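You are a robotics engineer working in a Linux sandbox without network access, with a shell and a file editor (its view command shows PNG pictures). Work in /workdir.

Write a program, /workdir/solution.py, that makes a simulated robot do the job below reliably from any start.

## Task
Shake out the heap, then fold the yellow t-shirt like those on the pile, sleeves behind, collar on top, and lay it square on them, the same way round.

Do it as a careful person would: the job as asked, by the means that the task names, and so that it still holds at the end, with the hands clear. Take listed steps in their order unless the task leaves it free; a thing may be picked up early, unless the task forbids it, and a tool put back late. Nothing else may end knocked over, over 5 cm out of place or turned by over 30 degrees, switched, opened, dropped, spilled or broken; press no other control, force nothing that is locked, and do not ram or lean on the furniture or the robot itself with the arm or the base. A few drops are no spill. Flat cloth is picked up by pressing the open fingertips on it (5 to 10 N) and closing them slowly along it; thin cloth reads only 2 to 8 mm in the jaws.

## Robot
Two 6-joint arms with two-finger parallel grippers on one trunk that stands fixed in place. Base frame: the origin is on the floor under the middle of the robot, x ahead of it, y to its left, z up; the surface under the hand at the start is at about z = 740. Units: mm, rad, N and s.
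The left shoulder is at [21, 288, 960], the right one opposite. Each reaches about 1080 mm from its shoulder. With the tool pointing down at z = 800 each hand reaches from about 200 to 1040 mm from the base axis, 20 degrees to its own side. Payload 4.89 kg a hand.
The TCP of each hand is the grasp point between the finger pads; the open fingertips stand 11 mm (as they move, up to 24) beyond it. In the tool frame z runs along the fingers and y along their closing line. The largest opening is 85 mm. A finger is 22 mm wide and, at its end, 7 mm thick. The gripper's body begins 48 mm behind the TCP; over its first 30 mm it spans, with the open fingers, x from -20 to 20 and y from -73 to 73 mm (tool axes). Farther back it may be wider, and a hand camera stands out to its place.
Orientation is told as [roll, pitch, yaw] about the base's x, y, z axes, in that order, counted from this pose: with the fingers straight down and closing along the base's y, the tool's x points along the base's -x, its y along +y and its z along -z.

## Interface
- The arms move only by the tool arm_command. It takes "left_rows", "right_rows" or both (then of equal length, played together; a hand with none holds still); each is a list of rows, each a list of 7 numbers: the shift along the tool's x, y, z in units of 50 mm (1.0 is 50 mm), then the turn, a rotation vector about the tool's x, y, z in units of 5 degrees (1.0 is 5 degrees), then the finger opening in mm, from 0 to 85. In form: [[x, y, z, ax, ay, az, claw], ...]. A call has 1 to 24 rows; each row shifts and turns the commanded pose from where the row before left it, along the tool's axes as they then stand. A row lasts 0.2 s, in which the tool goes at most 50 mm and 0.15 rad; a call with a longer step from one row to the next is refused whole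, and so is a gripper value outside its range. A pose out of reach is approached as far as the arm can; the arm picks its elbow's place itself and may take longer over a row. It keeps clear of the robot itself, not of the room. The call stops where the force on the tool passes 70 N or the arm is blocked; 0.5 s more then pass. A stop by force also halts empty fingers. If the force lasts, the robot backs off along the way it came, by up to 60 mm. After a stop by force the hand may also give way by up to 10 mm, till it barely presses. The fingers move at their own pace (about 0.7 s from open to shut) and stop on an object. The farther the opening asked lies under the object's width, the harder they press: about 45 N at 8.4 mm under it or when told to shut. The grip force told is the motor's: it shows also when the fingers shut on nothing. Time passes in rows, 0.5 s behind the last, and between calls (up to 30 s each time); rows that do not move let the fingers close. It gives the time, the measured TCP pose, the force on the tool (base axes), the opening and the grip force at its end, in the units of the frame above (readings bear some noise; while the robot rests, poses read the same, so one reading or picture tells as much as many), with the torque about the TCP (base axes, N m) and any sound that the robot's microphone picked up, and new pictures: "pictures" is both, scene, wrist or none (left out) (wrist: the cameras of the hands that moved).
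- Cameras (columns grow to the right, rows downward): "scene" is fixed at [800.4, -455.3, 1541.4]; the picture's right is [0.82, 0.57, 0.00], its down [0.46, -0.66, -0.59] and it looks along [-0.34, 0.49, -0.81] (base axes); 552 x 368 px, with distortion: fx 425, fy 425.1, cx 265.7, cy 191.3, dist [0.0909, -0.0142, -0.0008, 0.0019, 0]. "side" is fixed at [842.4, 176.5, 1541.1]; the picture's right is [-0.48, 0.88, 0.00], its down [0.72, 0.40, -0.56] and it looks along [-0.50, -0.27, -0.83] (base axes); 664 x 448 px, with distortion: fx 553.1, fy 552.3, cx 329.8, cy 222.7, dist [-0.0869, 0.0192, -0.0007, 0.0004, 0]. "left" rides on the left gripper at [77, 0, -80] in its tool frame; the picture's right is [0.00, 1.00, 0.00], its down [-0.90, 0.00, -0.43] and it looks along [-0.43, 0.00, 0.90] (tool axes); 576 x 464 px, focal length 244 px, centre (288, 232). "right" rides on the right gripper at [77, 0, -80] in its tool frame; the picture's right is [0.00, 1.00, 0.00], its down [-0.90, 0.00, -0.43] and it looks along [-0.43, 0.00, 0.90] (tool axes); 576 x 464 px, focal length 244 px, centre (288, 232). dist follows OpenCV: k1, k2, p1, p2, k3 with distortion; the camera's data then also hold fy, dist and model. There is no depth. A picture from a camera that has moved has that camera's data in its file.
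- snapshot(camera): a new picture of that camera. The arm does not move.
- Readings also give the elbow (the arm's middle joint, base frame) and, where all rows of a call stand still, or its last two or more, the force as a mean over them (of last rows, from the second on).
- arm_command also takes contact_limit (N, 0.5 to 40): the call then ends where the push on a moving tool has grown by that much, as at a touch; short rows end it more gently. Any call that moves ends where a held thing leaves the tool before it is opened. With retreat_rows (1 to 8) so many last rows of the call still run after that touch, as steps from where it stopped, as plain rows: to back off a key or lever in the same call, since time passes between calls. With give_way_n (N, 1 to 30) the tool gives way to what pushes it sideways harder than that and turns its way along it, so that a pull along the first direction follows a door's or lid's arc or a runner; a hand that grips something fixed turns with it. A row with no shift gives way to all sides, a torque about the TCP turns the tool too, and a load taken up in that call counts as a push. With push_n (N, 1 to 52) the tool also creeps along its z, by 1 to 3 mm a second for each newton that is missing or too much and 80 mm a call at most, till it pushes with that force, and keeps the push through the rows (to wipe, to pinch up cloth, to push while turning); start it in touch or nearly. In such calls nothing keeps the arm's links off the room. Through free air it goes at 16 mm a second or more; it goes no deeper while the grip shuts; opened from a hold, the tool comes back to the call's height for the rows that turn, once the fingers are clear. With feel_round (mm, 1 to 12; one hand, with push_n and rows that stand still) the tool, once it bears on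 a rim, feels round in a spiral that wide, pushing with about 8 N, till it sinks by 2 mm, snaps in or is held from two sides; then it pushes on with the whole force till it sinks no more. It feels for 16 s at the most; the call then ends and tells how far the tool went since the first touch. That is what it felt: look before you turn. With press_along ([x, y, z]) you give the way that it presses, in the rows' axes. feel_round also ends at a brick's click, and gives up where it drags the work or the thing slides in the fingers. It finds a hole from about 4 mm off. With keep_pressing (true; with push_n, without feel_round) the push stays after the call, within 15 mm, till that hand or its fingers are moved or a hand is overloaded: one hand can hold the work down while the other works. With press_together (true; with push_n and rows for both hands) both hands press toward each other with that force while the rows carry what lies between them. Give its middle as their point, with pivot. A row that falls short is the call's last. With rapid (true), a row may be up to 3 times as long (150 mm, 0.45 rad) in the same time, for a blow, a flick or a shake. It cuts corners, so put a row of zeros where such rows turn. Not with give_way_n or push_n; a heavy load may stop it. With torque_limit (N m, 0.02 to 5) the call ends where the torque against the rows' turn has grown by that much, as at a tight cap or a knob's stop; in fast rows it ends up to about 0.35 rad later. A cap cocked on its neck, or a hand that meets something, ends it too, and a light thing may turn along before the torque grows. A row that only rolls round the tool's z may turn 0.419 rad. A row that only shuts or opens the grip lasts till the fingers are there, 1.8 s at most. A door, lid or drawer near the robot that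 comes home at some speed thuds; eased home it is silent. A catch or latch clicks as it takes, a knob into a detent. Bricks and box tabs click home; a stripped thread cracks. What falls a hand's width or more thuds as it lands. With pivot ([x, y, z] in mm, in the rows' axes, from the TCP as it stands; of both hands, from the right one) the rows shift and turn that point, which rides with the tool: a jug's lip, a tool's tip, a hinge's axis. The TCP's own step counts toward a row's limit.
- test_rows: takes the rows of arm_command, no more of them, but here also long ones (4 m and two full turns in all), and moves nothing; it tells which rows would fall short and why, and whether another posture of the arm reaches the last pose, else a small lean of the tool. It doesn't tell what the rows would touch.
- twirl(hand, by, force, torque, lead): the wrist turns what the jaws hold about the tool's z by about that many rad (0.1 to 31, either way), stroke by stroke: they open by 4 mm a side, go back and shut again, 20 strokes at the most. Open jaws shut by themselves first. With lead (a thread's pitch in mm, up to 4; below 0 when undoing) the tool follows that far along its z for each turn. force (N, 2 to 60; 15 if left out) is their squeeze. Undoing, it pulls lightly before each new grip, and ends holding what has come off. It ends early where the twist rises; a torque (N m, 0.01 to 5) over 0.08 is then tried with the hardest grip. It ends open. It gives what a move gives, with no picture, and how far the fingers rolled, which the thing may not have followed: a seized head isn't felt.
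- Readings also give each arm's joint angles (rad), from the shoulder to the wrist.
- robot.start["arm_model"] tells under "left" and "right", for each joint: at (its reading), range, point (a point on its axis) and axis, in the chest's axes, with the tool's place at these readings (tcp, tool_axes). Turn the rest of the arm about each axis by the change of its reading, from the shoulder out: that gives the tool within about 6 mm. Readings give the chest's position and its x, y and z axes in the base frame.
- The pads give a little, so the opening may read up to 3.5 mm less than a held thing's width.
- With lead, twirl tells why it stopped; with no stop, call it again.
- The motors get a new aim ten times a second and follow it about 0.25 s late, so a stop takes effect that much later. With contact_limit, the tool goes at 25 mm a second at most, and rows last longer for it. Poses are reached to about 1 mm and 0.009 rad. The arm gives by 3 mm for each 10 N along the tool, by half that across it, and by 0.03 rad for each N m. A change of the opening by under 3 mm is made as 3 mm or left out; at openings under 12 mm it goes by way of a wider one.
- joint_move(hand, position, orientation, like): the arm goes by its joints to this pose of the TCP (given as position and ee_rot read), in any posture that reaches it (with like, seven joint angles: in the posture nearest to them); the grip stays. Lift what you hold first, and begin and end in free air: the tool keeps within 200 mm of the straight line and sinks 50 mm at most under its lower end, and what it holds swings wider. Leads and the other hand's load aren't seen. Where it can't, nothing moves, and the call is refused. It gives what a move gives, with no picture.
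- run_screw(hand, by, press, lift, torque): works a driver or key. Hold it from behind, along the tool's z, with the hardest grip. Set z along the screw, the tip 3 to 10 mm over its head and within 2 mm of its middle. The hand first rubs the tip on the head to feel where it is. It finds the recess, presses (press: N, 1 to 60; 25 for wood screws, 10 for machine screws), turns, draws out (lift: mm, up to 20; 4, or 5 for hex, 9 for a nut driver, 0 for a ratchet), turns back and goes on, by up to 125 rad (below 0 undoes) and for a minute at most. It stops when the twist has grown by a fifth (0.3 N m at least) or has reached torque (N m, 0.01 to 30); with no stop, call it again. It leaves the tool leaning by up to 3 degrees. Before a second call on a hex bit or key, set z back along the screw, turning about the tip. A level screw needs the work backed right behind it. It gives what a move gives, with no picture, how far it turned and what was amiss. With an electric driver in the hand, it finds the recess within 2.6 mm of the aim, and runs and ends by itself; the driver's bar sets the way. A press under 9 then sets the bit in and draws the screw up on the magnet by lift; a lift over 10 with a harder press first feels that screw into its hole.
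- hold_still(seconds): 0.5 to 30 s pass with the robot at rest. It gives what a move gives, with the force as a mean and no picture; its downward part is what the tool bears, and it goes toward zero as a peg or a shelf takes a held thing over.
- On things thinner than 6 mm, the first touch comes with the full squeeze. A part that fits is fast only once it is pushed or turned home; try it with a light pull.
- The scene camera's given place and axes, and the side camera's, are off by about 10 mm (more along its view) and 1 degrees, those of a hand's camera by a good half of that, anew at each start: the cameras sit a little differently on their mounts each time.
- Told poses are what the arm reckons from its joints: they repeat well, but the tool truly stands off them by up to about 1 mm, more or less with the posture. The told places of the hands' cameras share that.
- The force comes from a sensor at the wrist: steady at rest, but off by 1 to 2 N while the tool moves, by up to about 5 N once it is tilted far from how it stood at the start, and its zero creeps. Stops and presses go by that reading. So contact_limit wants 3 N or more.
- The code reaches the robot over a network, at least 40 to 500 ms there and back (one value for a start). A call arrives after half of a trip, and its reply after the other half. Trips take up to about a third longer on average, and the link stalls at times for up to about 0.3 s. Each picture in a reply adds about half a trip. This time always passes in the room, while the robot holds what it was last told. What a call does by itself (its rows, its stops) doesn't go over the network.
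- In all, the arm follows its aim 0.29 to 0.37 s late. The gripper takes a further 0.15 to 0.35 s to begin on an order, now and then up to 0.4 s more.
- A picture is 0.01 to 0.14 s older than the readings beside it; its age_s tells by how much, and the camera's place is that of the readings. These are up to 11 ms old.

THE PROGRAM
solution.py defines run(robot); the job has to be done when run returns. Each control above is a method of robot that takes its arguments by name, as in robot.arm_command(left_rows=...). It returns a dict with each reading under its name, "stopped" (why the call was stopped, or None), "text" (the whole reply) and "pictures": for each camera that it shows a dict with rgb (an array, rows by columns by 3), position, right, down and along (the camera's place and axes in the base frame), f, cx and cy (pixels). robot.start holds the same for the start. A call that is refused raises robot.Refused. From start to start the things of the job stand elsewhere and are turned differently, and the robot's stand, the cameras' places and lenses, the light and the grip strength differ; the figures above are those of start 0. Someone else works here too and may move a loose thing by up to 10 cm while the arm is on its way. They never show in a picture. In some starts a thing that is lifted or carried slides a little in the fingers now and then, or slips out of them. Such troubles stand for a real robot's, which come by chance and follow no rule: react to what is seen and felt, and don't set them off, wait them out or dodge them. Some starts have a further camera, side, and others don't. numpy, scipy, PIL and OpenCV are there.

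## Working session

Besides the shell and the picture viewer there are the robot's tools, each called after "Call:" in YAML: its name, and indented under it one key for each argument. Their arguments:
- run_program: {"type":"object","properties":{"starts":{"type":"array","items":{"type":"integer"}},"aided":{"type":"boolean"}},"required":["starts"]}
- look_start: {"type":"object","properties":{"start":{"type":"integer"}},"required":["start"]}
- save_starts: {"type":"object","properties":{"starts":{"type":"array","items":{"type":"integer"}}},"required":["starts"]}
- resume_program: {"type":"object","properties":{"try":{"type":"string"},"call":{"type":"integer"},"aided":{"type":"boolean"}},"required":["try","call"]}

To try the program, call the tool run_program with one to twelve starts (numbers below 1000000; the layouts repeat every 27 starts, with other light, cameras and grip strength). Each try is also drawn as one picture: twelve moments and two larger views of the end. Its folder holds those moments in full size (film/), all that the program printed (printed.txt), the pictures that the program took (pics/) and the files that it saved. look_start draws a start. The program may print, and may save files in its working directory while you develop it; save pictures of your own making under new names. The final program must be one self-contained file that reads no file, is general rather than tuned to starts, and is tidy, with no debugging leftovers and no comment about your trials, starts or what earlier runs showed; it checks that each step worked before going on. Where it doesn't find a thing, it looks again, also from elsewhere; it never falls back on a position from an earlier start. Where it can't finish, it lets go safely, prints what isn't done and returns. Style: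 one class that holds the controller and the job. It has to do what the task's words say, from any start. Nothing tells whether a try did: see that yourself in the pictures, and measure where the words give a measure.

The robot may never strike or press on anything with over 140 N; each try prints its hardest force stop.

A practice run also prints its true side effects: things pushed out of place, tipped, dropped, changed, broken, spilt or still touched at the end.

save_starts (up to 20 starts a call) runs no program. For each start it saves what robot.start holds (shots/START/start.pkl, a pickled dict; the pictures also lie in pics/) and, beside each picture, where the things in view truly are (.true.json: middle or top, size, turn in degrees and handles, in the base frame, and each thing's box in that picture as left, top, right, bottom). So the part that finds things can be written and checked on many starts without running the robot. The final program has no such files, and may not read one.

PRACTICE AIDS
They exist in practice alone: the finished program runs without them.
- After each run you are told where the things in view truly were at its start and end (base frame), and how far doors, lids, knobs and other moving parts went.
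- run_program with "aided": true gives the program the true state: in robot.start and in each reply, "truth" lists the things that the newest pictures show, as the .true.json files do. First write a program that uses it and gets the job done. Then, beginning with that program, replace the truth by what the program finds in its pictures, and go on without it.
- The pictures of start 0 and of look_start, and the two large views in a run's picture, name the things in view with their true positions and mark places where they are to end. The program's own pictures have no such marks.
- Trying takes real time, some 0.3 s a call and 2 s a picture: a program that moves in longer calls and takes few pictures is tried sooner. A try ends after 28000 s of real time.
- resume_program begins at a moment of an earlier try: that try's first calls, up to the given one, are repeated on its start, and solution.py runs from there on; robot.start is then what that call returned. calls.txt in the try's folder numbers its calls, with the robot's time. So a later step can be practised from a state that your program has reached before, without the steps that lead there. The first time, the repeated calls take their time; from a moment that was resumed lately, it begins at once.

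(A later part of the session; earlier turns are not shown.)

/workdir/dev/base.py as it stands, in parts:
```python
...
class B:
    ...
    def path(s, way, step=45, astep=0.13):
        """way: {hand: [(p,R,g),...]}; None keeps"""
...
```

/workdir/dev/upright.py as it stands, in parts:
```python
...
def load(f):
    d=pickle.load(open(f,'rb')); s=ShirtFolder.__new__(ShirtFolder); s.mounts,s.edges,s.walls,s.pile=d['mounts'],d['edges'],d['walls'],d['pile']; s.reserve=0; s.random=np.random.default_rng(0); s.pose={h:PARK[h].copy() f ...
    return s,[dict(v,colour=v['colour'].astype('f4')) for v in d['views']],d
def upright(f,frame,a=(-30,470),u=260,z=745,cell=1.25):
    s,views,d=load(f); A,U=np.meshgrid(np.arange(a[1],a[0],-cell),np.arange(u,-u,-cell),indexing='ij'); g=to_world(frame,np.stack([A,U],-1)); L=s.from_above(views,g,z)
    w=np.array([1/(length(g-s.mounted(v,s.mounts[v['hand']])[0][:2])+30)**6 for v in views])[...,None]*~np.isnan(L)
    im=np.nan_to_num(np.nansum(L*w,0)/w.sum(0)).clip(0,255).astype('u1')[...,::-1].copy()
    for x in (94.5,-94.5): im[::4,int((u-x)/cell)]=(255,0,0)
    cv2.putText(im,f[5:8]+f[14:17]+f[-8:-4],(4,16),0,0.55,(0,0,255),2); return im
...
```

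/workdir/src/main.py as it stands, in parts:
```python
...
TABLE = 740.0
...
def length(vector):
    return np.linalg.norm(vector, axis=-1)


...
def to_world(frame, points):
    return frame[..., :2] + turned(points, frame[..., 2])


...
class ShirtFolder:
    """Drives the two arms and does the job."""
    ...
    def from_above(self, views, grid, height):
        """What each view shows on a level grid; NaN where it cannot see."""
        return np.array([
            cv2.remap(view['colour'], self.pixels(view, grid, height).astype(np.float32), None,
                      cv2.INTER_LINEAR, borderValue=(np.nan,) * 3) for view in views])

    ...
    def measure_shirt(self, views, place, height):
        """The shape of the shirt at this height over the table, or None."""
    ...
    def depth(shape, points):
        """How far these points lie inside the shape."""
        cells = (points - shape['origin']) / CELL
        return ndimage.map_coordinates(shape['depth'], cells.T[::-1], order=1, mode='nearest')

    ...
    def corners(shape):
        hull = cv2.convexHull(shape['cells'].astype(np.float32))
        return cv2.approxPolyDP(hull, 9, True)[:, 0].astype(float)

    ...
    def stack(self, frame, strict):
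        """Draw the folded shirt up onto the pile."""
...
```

View /workdir/tmp/v.jpg

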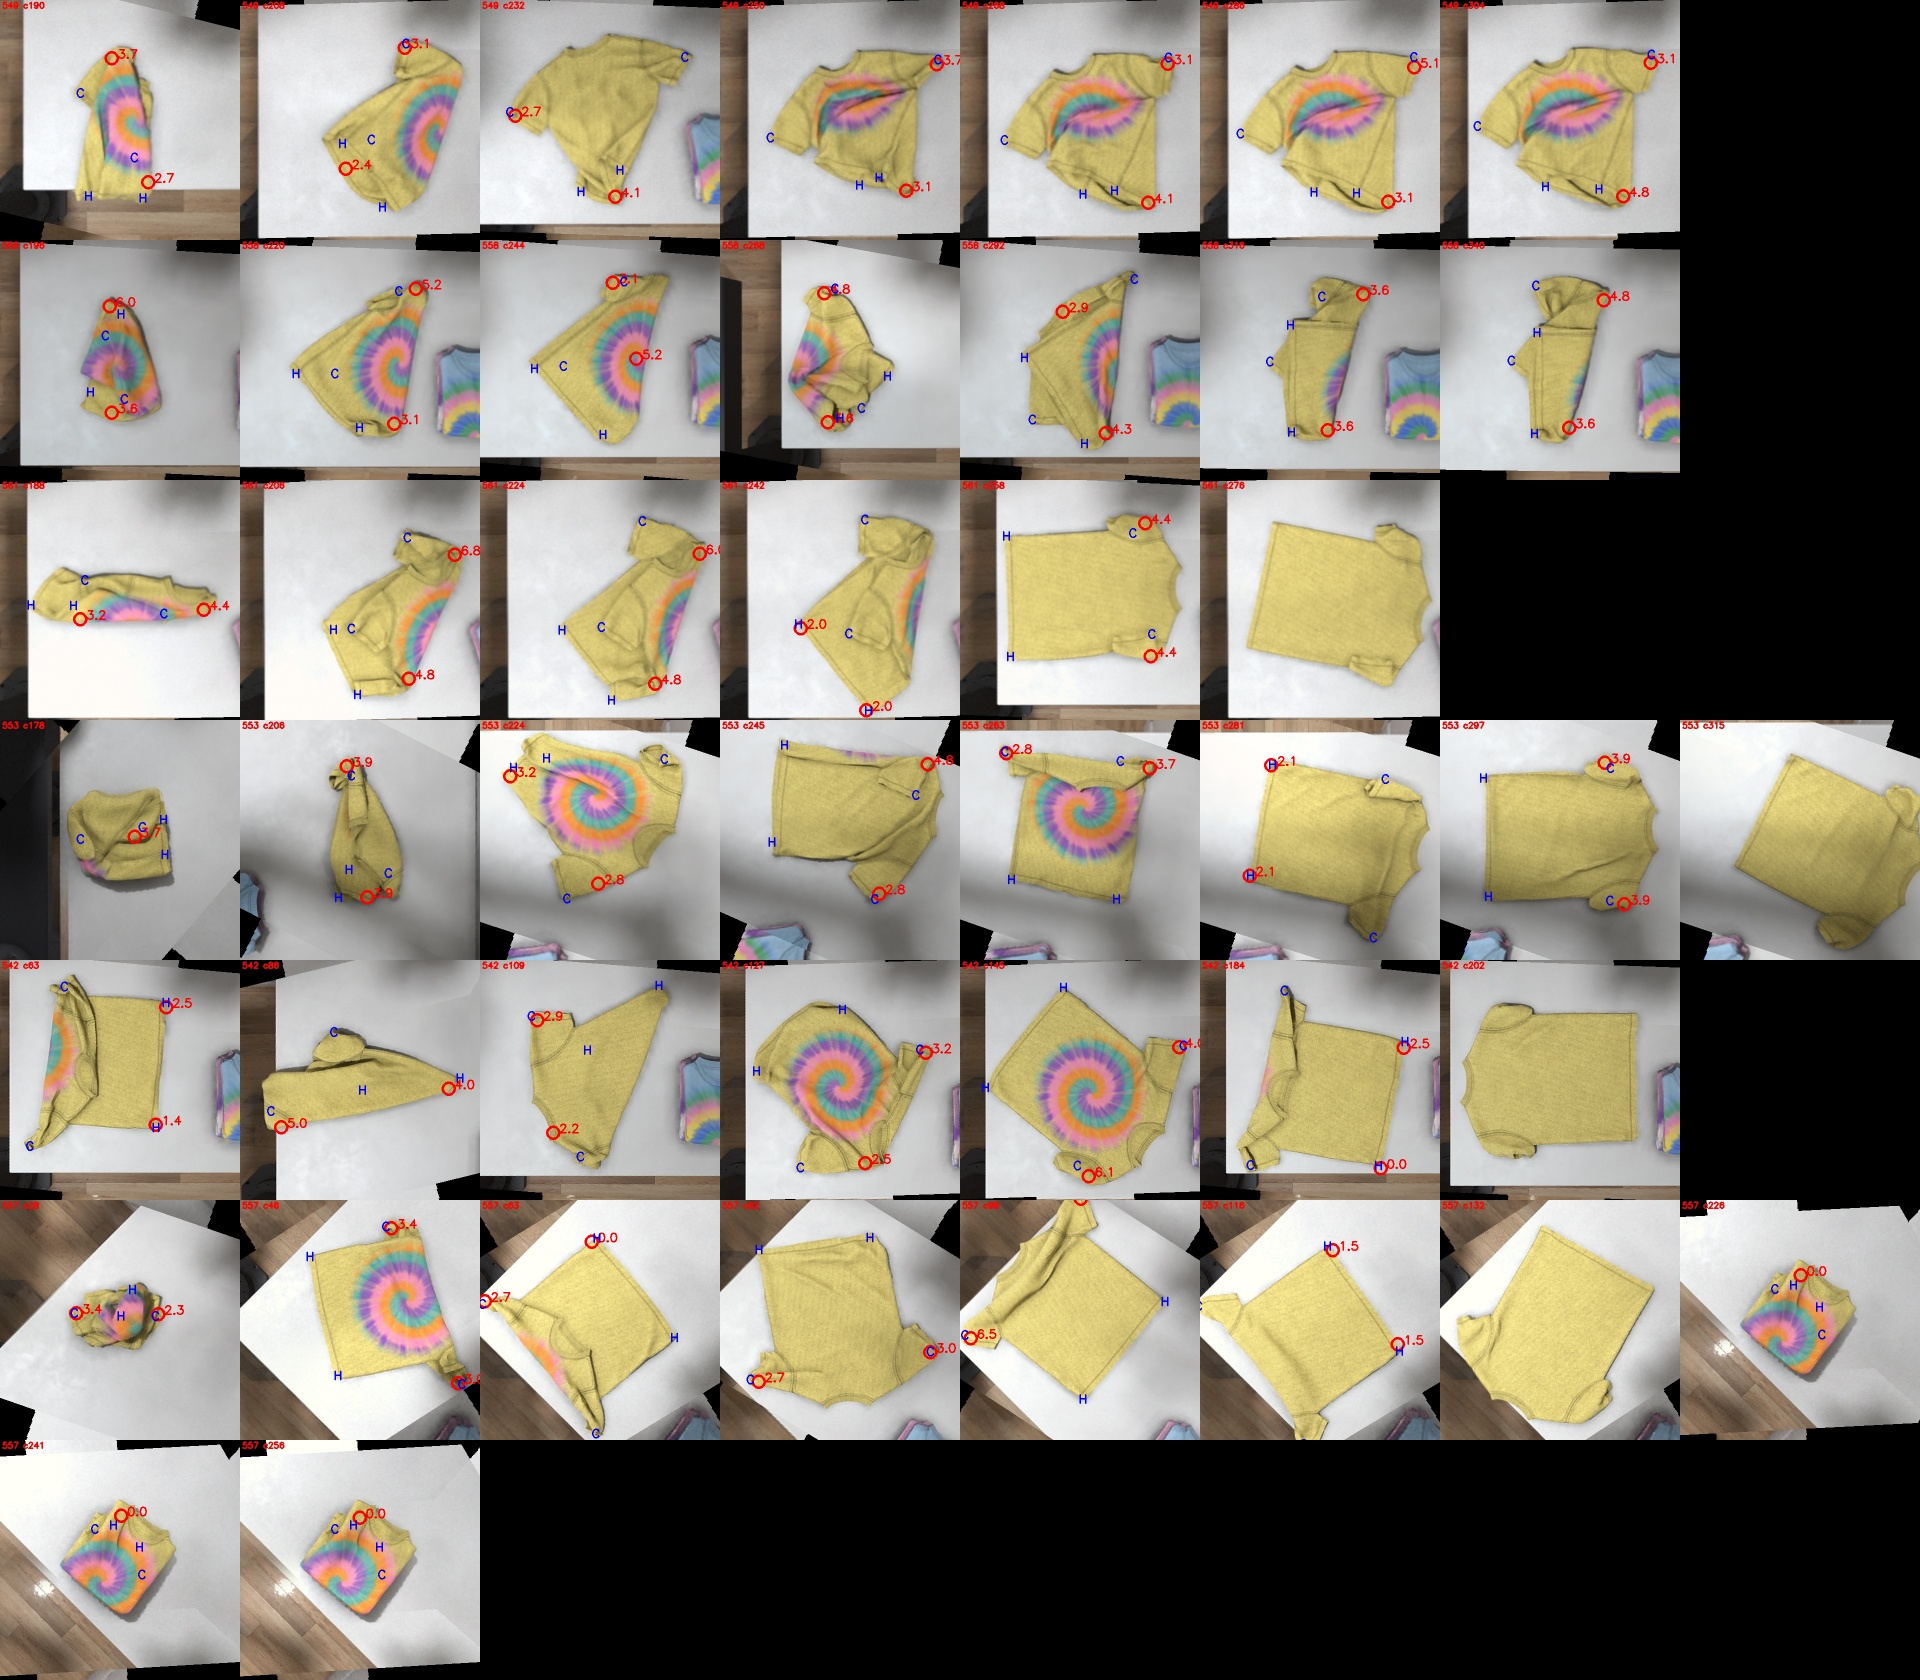

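```bash
cd /workdir; cat > tmp/d15.py <<'E'
import glob,re,numpy as np,collections
rows=[]
for d in sorted(glob.glob('runs/04[0-4]_*')):
    L=open(d+'/log.txt').read().split('\n'); kind=None
    for i,l in enumerate(L):
        if l.startswith('< (') and 'array' in l: kind='hem' if l.split(']')[1].startswith(', True') else 'cuff'
        if l.startswith('> fold_sides'): kind='side'
        if l.startswith('> fold_top'): kind='top'
        if l.startswith('< pinch True'):
            prev=[x for x in L[max(0,i-8):i] if 'push_n' in x]; g={}; n=collections.Counter()
            for x in prev:
                for h,v in re.findall(r'([lr]) \[[^\]]*\] g=([\d.]+)',x): g[h]=float(v); n[h]+=1
            j=i
            while j<len(L) and not L[j].startswith('< set_down') and not L[j].startswith('> let_go'): j+=1
            txt='\n'.join(L[i:j])
            for h,v in g.items():
                m=re.search(r'.*\((%s) hand\): the held thing left'%('left' if h=='l' else 'right'),txt)
                rows.append((kind,v,bool(m),d[5:],n[h],m and m.group(0)[:110]))
for k in ('cuff','hem','side','top'):
    v=np.array([r[1] for r in rows if r[0]==k]); print(k,len(v),np.histogram(v,[0,1.3,1.6,1.9,2.3,3,4,6,40])[0],'retries',sum(r[4]>1 for r in rows if r[0]==k))
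for r in rows:
    if r[2]: print(r)
E
python3 tmp/d15.py
```

```text
cuff 287 [  1   0   0   6  56 103 100  21] retries 0
hem 154 [ 0  9 31 76 31  4  3  0] retries 4
side 248 [  1   1   3  34 121  80   8   0] retries 5
top 100 [ 1  2  6 23 37 20  8  3] retries 15
('hem', 1.4, True, '044_start542', 1, '#67 t=148 real=44 n=21 l [720, 547, 993] g=2.5 F=1 r [694, 254, 998] g=0.0 F=1 stopped in row 7 (right hand): ')
('top', 4.4, True, '044_start553', 1, '#122 t=262 real=16 n=19 l [786, 201, 888] g=0.0 F=0 r [700, 69, 885] g=2.8 F=1 stopped in row 5 (left hand): t')
('cuff', 1.1, True, '044_start559', 1, '#32 t=59 real=64 n=13 l [763, 27, 1175] g=3.9 F=2 r [923, -104, 1176] g=0.0 F=0 stopped in row 13 (right hand)')
```

```bash
cd /workdir; cat > tmp/d16.py <<'E'
import sys,re; sys.path.insert(0,'/workdir/dev')
from upright import *
data=[]
for d in sorted(glob.glob('runs/04[0-4]_*')):
    log=open(d+'/log.txt').read().split('\n'); fs=sorted(glob.glob(d+'/v*.pkl'))
    first=[i for i,x in enumerate(fs) if pickle.load(open(x,'rb'))['truth']][0]; n=0; held=None; seen=set(); cnt=0
    for i,l in enumerate(log):
        n+=l.startswith('   T')
        if l.startswith('< set_down') :
            held=np.array([(int(a),int(b)) for a,b in re.findall(r'\[(-?\d+), (-?\d+), \d+\]',log[i-3])]); cnt+=1
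        if l.startswith('< find_hem None') and cnt:
            f=fs[first+n-1]; s,views,D=load(f); sh=s.measure_shirt(views,D['place'],3)
            if sh is not None: data.append(dict(f=f,held=held,shape=dict(cells=sh['cells'].astype('f4'),printed=sh['printed']),truth=np.array(D['truth']['own_corners'])[:,:2],open=D['truth']['lies_open']))
print(len(data)); pickle.dump(data,open('tmp/pairs.pkl','wb'))
E
python3 tmp/d16.py; grep -h "   T" runs/044_start554/log.txt | sed -n 4,5p
```

```text
38
   T [[701, -313, 751], [477, -107, 743], [622, 152, 747], [880, -199, 756], [649, -95, 750]] box [[703, -316], [914, -158], [623, 165], [477, -107]] 776.0 0.66
   T [[865, -237, 748], [546, -303, 748], [481, -3, 746], [796, 74, 741], [612, 146, 742]] box [[546, -303], [865, -237], [810, 126], [453, 53]] 774.0 0.96
```

```bash
cd /workdir; cat > tmp/d17.py <<'E'
import sys,re; sys.path.insert(0,'/workdir/dev')
from upright import *
data=pickle.load(open('tmp/pairs.pkl','rb')); rng=np.random.default_rng(0)
def kind(pair,T):
    k=[]
    for p in pair:
        d=length(T-p)-(0,0,35,35); k.append(d.argmin() if d.min()<55 else None)
    if None in k: return 'one' if k!=[None,None] else 'none'
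    k=tuple(sorted(k)); return {(0,1):'HH',(2,3):'CC',(1,2):'side',(0,3):'side',(0,2):'diag',(1,3):'diag'}.get(k,'same')
def feats(D):
    sh=D['shape']; C=ShirtFolder.corners(sh); pairs=np.array(list(itertools.combinations(C,2))); spans=length(pairs[:,0]-pairs[:,1]); pairs=pairs[spans>130]; spans=spans[spans>130]
    mid=sh['cells'].mean(0)
    pr=np.array([sh['printed'][cdist(p,sh['cells']).min(0)<35].mean() for p in pairs])
    old=(cdist(pairs.reshape(-1,2),D['held']).min(1)<70).reshape(-1,2).sum(1)
    w=(pairs[:,1]-pairs[:,0])/spans[:,None]; off=abs(np.cross(w,mid-pairs[:,0]))
    return dict(far=length(pairs-mid).sum(1),span=spans,pr=pr,old=old,off=off,kind=np.array([kind(p,D['truth']) for p in pairs]))
F=[feats(D) for D in data]
import collections
print('available',collections.Counter(k for f in F for k in set(f['kind'])))
def ev(name,fn):
    c=collections.Counter()
    for f in F:
        for _ in range(30): c[f['kind'][fn(f).argmax()]]+=1/30/len(F)
    print(name.ljust(30),{str(k):round(c[k],2) for k in ('HH','CC','side','diag','same','one','none')})
U=lambda f,n:rng.uniform(0,n,len(f['span']))
ev('old',lambda f:f['far']+f['span']+U(f,80)-3*np.maximum(0,f['span']-360)-250*f['pr'])
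for o in (60,130):
  for k in (0,1):
    for both in (0,1):
      ev(f'new {o} off {k} both {both}',lambda f:f['far']+f['span']+U(f,60)-2*np.maximum(0,f['span']-rng.choice((320,470)))-400*f['pr']+k*np.minimum(f['off'],120)-o*(f['old'] if not both else 2*(f['old']==2)))
E
python3 tmp/d17.py 2>&1 | grep -v Warn
```

```text
available Counter({np.str_('one'): 38, np.str_('side'): 34, np.str_('diag'): 33, np.str_('none'): 31, np.str_('CC'): 23, np.str_('HH'): 19, np.str_('same'): 1})
old                            {'HH': 0.01, 'CC': 0.05, 'side': 0.22, 'diag': 0.11, 'same': 0, 'one': 0.46, 'none': 0.16}
new 60 off 0 both 0            {'HH': 0.03, 'CC': 0.15, 'side': 0.16, 'diag': 0.3, 'same': 0, 'one': 0.34, 'none': 0.03}
new 60 off 0 both 1            {'HH': 0.02, 'CC': 0.14, 'side': 0.19, 'diag': 0.23, 'same': 0, 'one': 0.38, 'none': 0.04}
new 60 off 1 both 0            {'HH': 0.05, 'CC': 0.09, 'side': 0.22, 'diag': 0.24, 'same': 0, 'one': 0.37, 'none': 0.02}
new 60 off 1 both 1            {'HH': 0.03, 'CC': 0.09, 'side': 0.22, 'diag': 0.21, 'same': 0, 'one': 0.42, 'none': 0.03}
new 130 off 0 both 0           {'HH': 0.03, 'CC': 0.15, 'side': 0.16, 'diag': 0.27, 'same': 0, 'one': 0.34, 'none': 0.05}
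new 130 off 0 both 1           {'HH': 0.01, 'CC': 0.14, 'side': 0.18, 'diag': 0.23, 'same': 0, 'one': 0.39, 'none': 0.04}
new 130 off 1 both 0           {'HH': 0.06, 'CC': 0.11, 'side': 0.2, 'diag': 0.22, 'same': 0, 'one': 0.38, 'none': 0.03}
new 130 off 1 both 1           {'HH': 0.03, 'CC': 0.09, 'side': 0.19, 'diag': 0.21, 'same': 0, 'one': 0.44, 'none': 0.04}
```

```bash
cd /workdir; cat >> tmp/d17.py <<'E'
print('---')
for D,f in zip(data,F):
    sh=D['shape']; C=ShirtFolder.corners(sh); idx=np.array(list(itertools.combinations(range(len(C)),2))); pairs=C[idx]; keep=length(pairs[:,0]-pairs[:,1])>130; idx=idx[keep]
    H=D['held']; line=np.linspace(H[0],H[-1],20); low=cdist(C,line).min(1); f['low']=low[idx].sum(1); f['lowmax']=low[idx].max(1)
    share=np.array([(length(sh['cells']-c)<50).sum()*4/(np.pi*2500) for c in C]); f['blunt']=share[idx].sum(1)
    pd=cdist(C,sh['cells'][sh['printed']][::5]).min(1) if sh['printed'].sum()>50 else np.full(len(C),200); f['pd']=np.minimum(pd,70)[idx].sum(1)
val=dict(HH=1,CC=1,side=.75,diag=.45,same=0,one=.25,none=0)
for f in F: f['val']=np.array([val[k] for k in f['kind']])
def score(w,f,lim):
    return f['far']+w[0]*f['span']-w[1]*np.maximum(0,f['span']-lim)-w[2]*f['pr']+w[3]*np.minimum(f['off'],120)-w[4]*f['old']+w[5]*f['low']-w[6]*f['blunt']+w[7]*f['pd']
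def value(w):
    t=0
    for f in F:
        for lim in (320,470):
            m=score(w,f,lim); p=np.exp((m-m.max())/20); t+=(p*f['val']).sum()/p.sum()
    return t/2/len(F)
res=[]
for _ in range(4000):
    w=rng.uniform(0,1,8)*(1,2,600,2,150,1,1200,2)*(rng.uniform(size=8)>0.35); res.append((value(w),w))
res.sort(key=lambda r:-r[0]); np.set_printoptions(precision=2,suppress=True)
for v,w in res[:12]: print(round(v,3),w)
print(np.mean([w for v,w in res[:60]],0))
print(value(np.array([1,2,400,0,60,0,0,0])),value(np.array([1,3,250,0,0,0,0,0])))
E
python3 tmp/d17.py 2>&1 | sed -n '/---/,$p'
```

```text
---
0.715 [  0.42   0.   463.47   0.    35.34   0.85 982.94   1.42]
0.71 [   0.02    0.    358.92    0.      0.      0.84 1142.97    1.64]
0.709 [   0.75    0.35  214.03    1.26   89.16    0.74 1194.33    1.55]
0.707 [  0.     0.   548.87   0.    93.03   0.36 967.34   1.99]
0.702 [  0.47   0.29   0.     0.     0.     0.9  800.32   1.92]
0.7 [   0.63    0.34    7.11    1.05    2.22    0.81 1092.12    1.85]
0.698 [   0.4     0.      0.      0.69   56.05    0.84 1121.11    1.5 ]
0.697 [   0.64    0.11  469.48    1.45  114.11    0.74 1195.48    1.68]
0.697 [  0.     0.   499.28   0.    41.8    0.33 770.06   1.54]
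0.695 [   0.71    0.    185.12    0.04   89.06    0.89 1042.23    1.98]
0.695 [   0.46    0.      0.      0.      8.87    0.83 1059.67    1.48]
0.694 [  0.68   0.     0.     0.78   7.19   0.95 458.77   1.3 ]
[  0.27   0.09 246.4    0.34  36.6    0.61 949.92   1.28]
0.4916693174776923 0.45271648880379073
```

```bash
cd /workdir; cat > tmp/d18.py <<'E'
import sys,re; sys.path.insert(0,'/workdir/dev')
from upright import *
np.set_printoptions(precision=0,suppress=True,linewidth=200)
ims=[]; ends=[]
for d in sorted(glob.glob('runs/04[1-4]_*')):
    log=open(d+'/log.txt').read().split('\n'); fs=sorted(glob.glob(d+'/v*.pkl'))
    first=[i for i,x in enumerate(fs) if pickle.load(open(x,'rb'))['truth']][0]
    for k,l in enumerate(log):
        if l.startswith('SUM seen'):
            n=sum(x.startswith('   T') for x in log[:k]); ends.append((fs[first+n-2],fs[first+n-1],log[k+1]))
pickle.dump(ends,open('tmp/ends.pkl','wb'))
for fb,fa,tr in ends:
    s,va,D=load(fa); vb=load(fb)[1]; P=s.pile; size=P['size']
    A,U=np.meshgrid(np.arange(260,-30,-2.),np.arange(130,-130,-2.),indexing='ij'); g=to_world(P['frame'],np.stack([A,U],-1))
    tint=lambda v:(lambda L:L/L.sum(-1,keepdims=True))(s.from_above(v,g,P['top']-3))
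    a,b=tint(va),np.nanmean(tint(vb),0); diff=np.nanmin(abs(a-b).sum(-1),0)
    sh=s.measure_shirt(va,D['place'],P['top']-TABLE+28)
    im=upright(fa,P['frame'],a=(-30,260),u=130,z=805,cell=2.); m=np.dstack([(diff<0.05)*255,(diff<0.08)*255,(s.depth(sh,g.reshape(-1,2)).reshape(A.shape)>0)*120]).astype('u1')
    m[:,[int((130-size[1]/2)/2),int((130+size[1]/2)/2)]]=(0,0,255); m[[int(130),int((260-size[0])/2)]]=(0,0,255)
    ims.append(np.vstack([im,m]))
ims=[cv2.resize(i,None,fx=1.25,fy=1.25) for i in ims]
while len(ims)%12: ims.append(0*ims[0])
cv2.imwrite('tmp/v.jpg',np.vstack([np.hstack(ims[i:i+12]) for i in range(0,len(ims),12)]))
E
python3 tmp/d18.py
```

```text
(no output)
```

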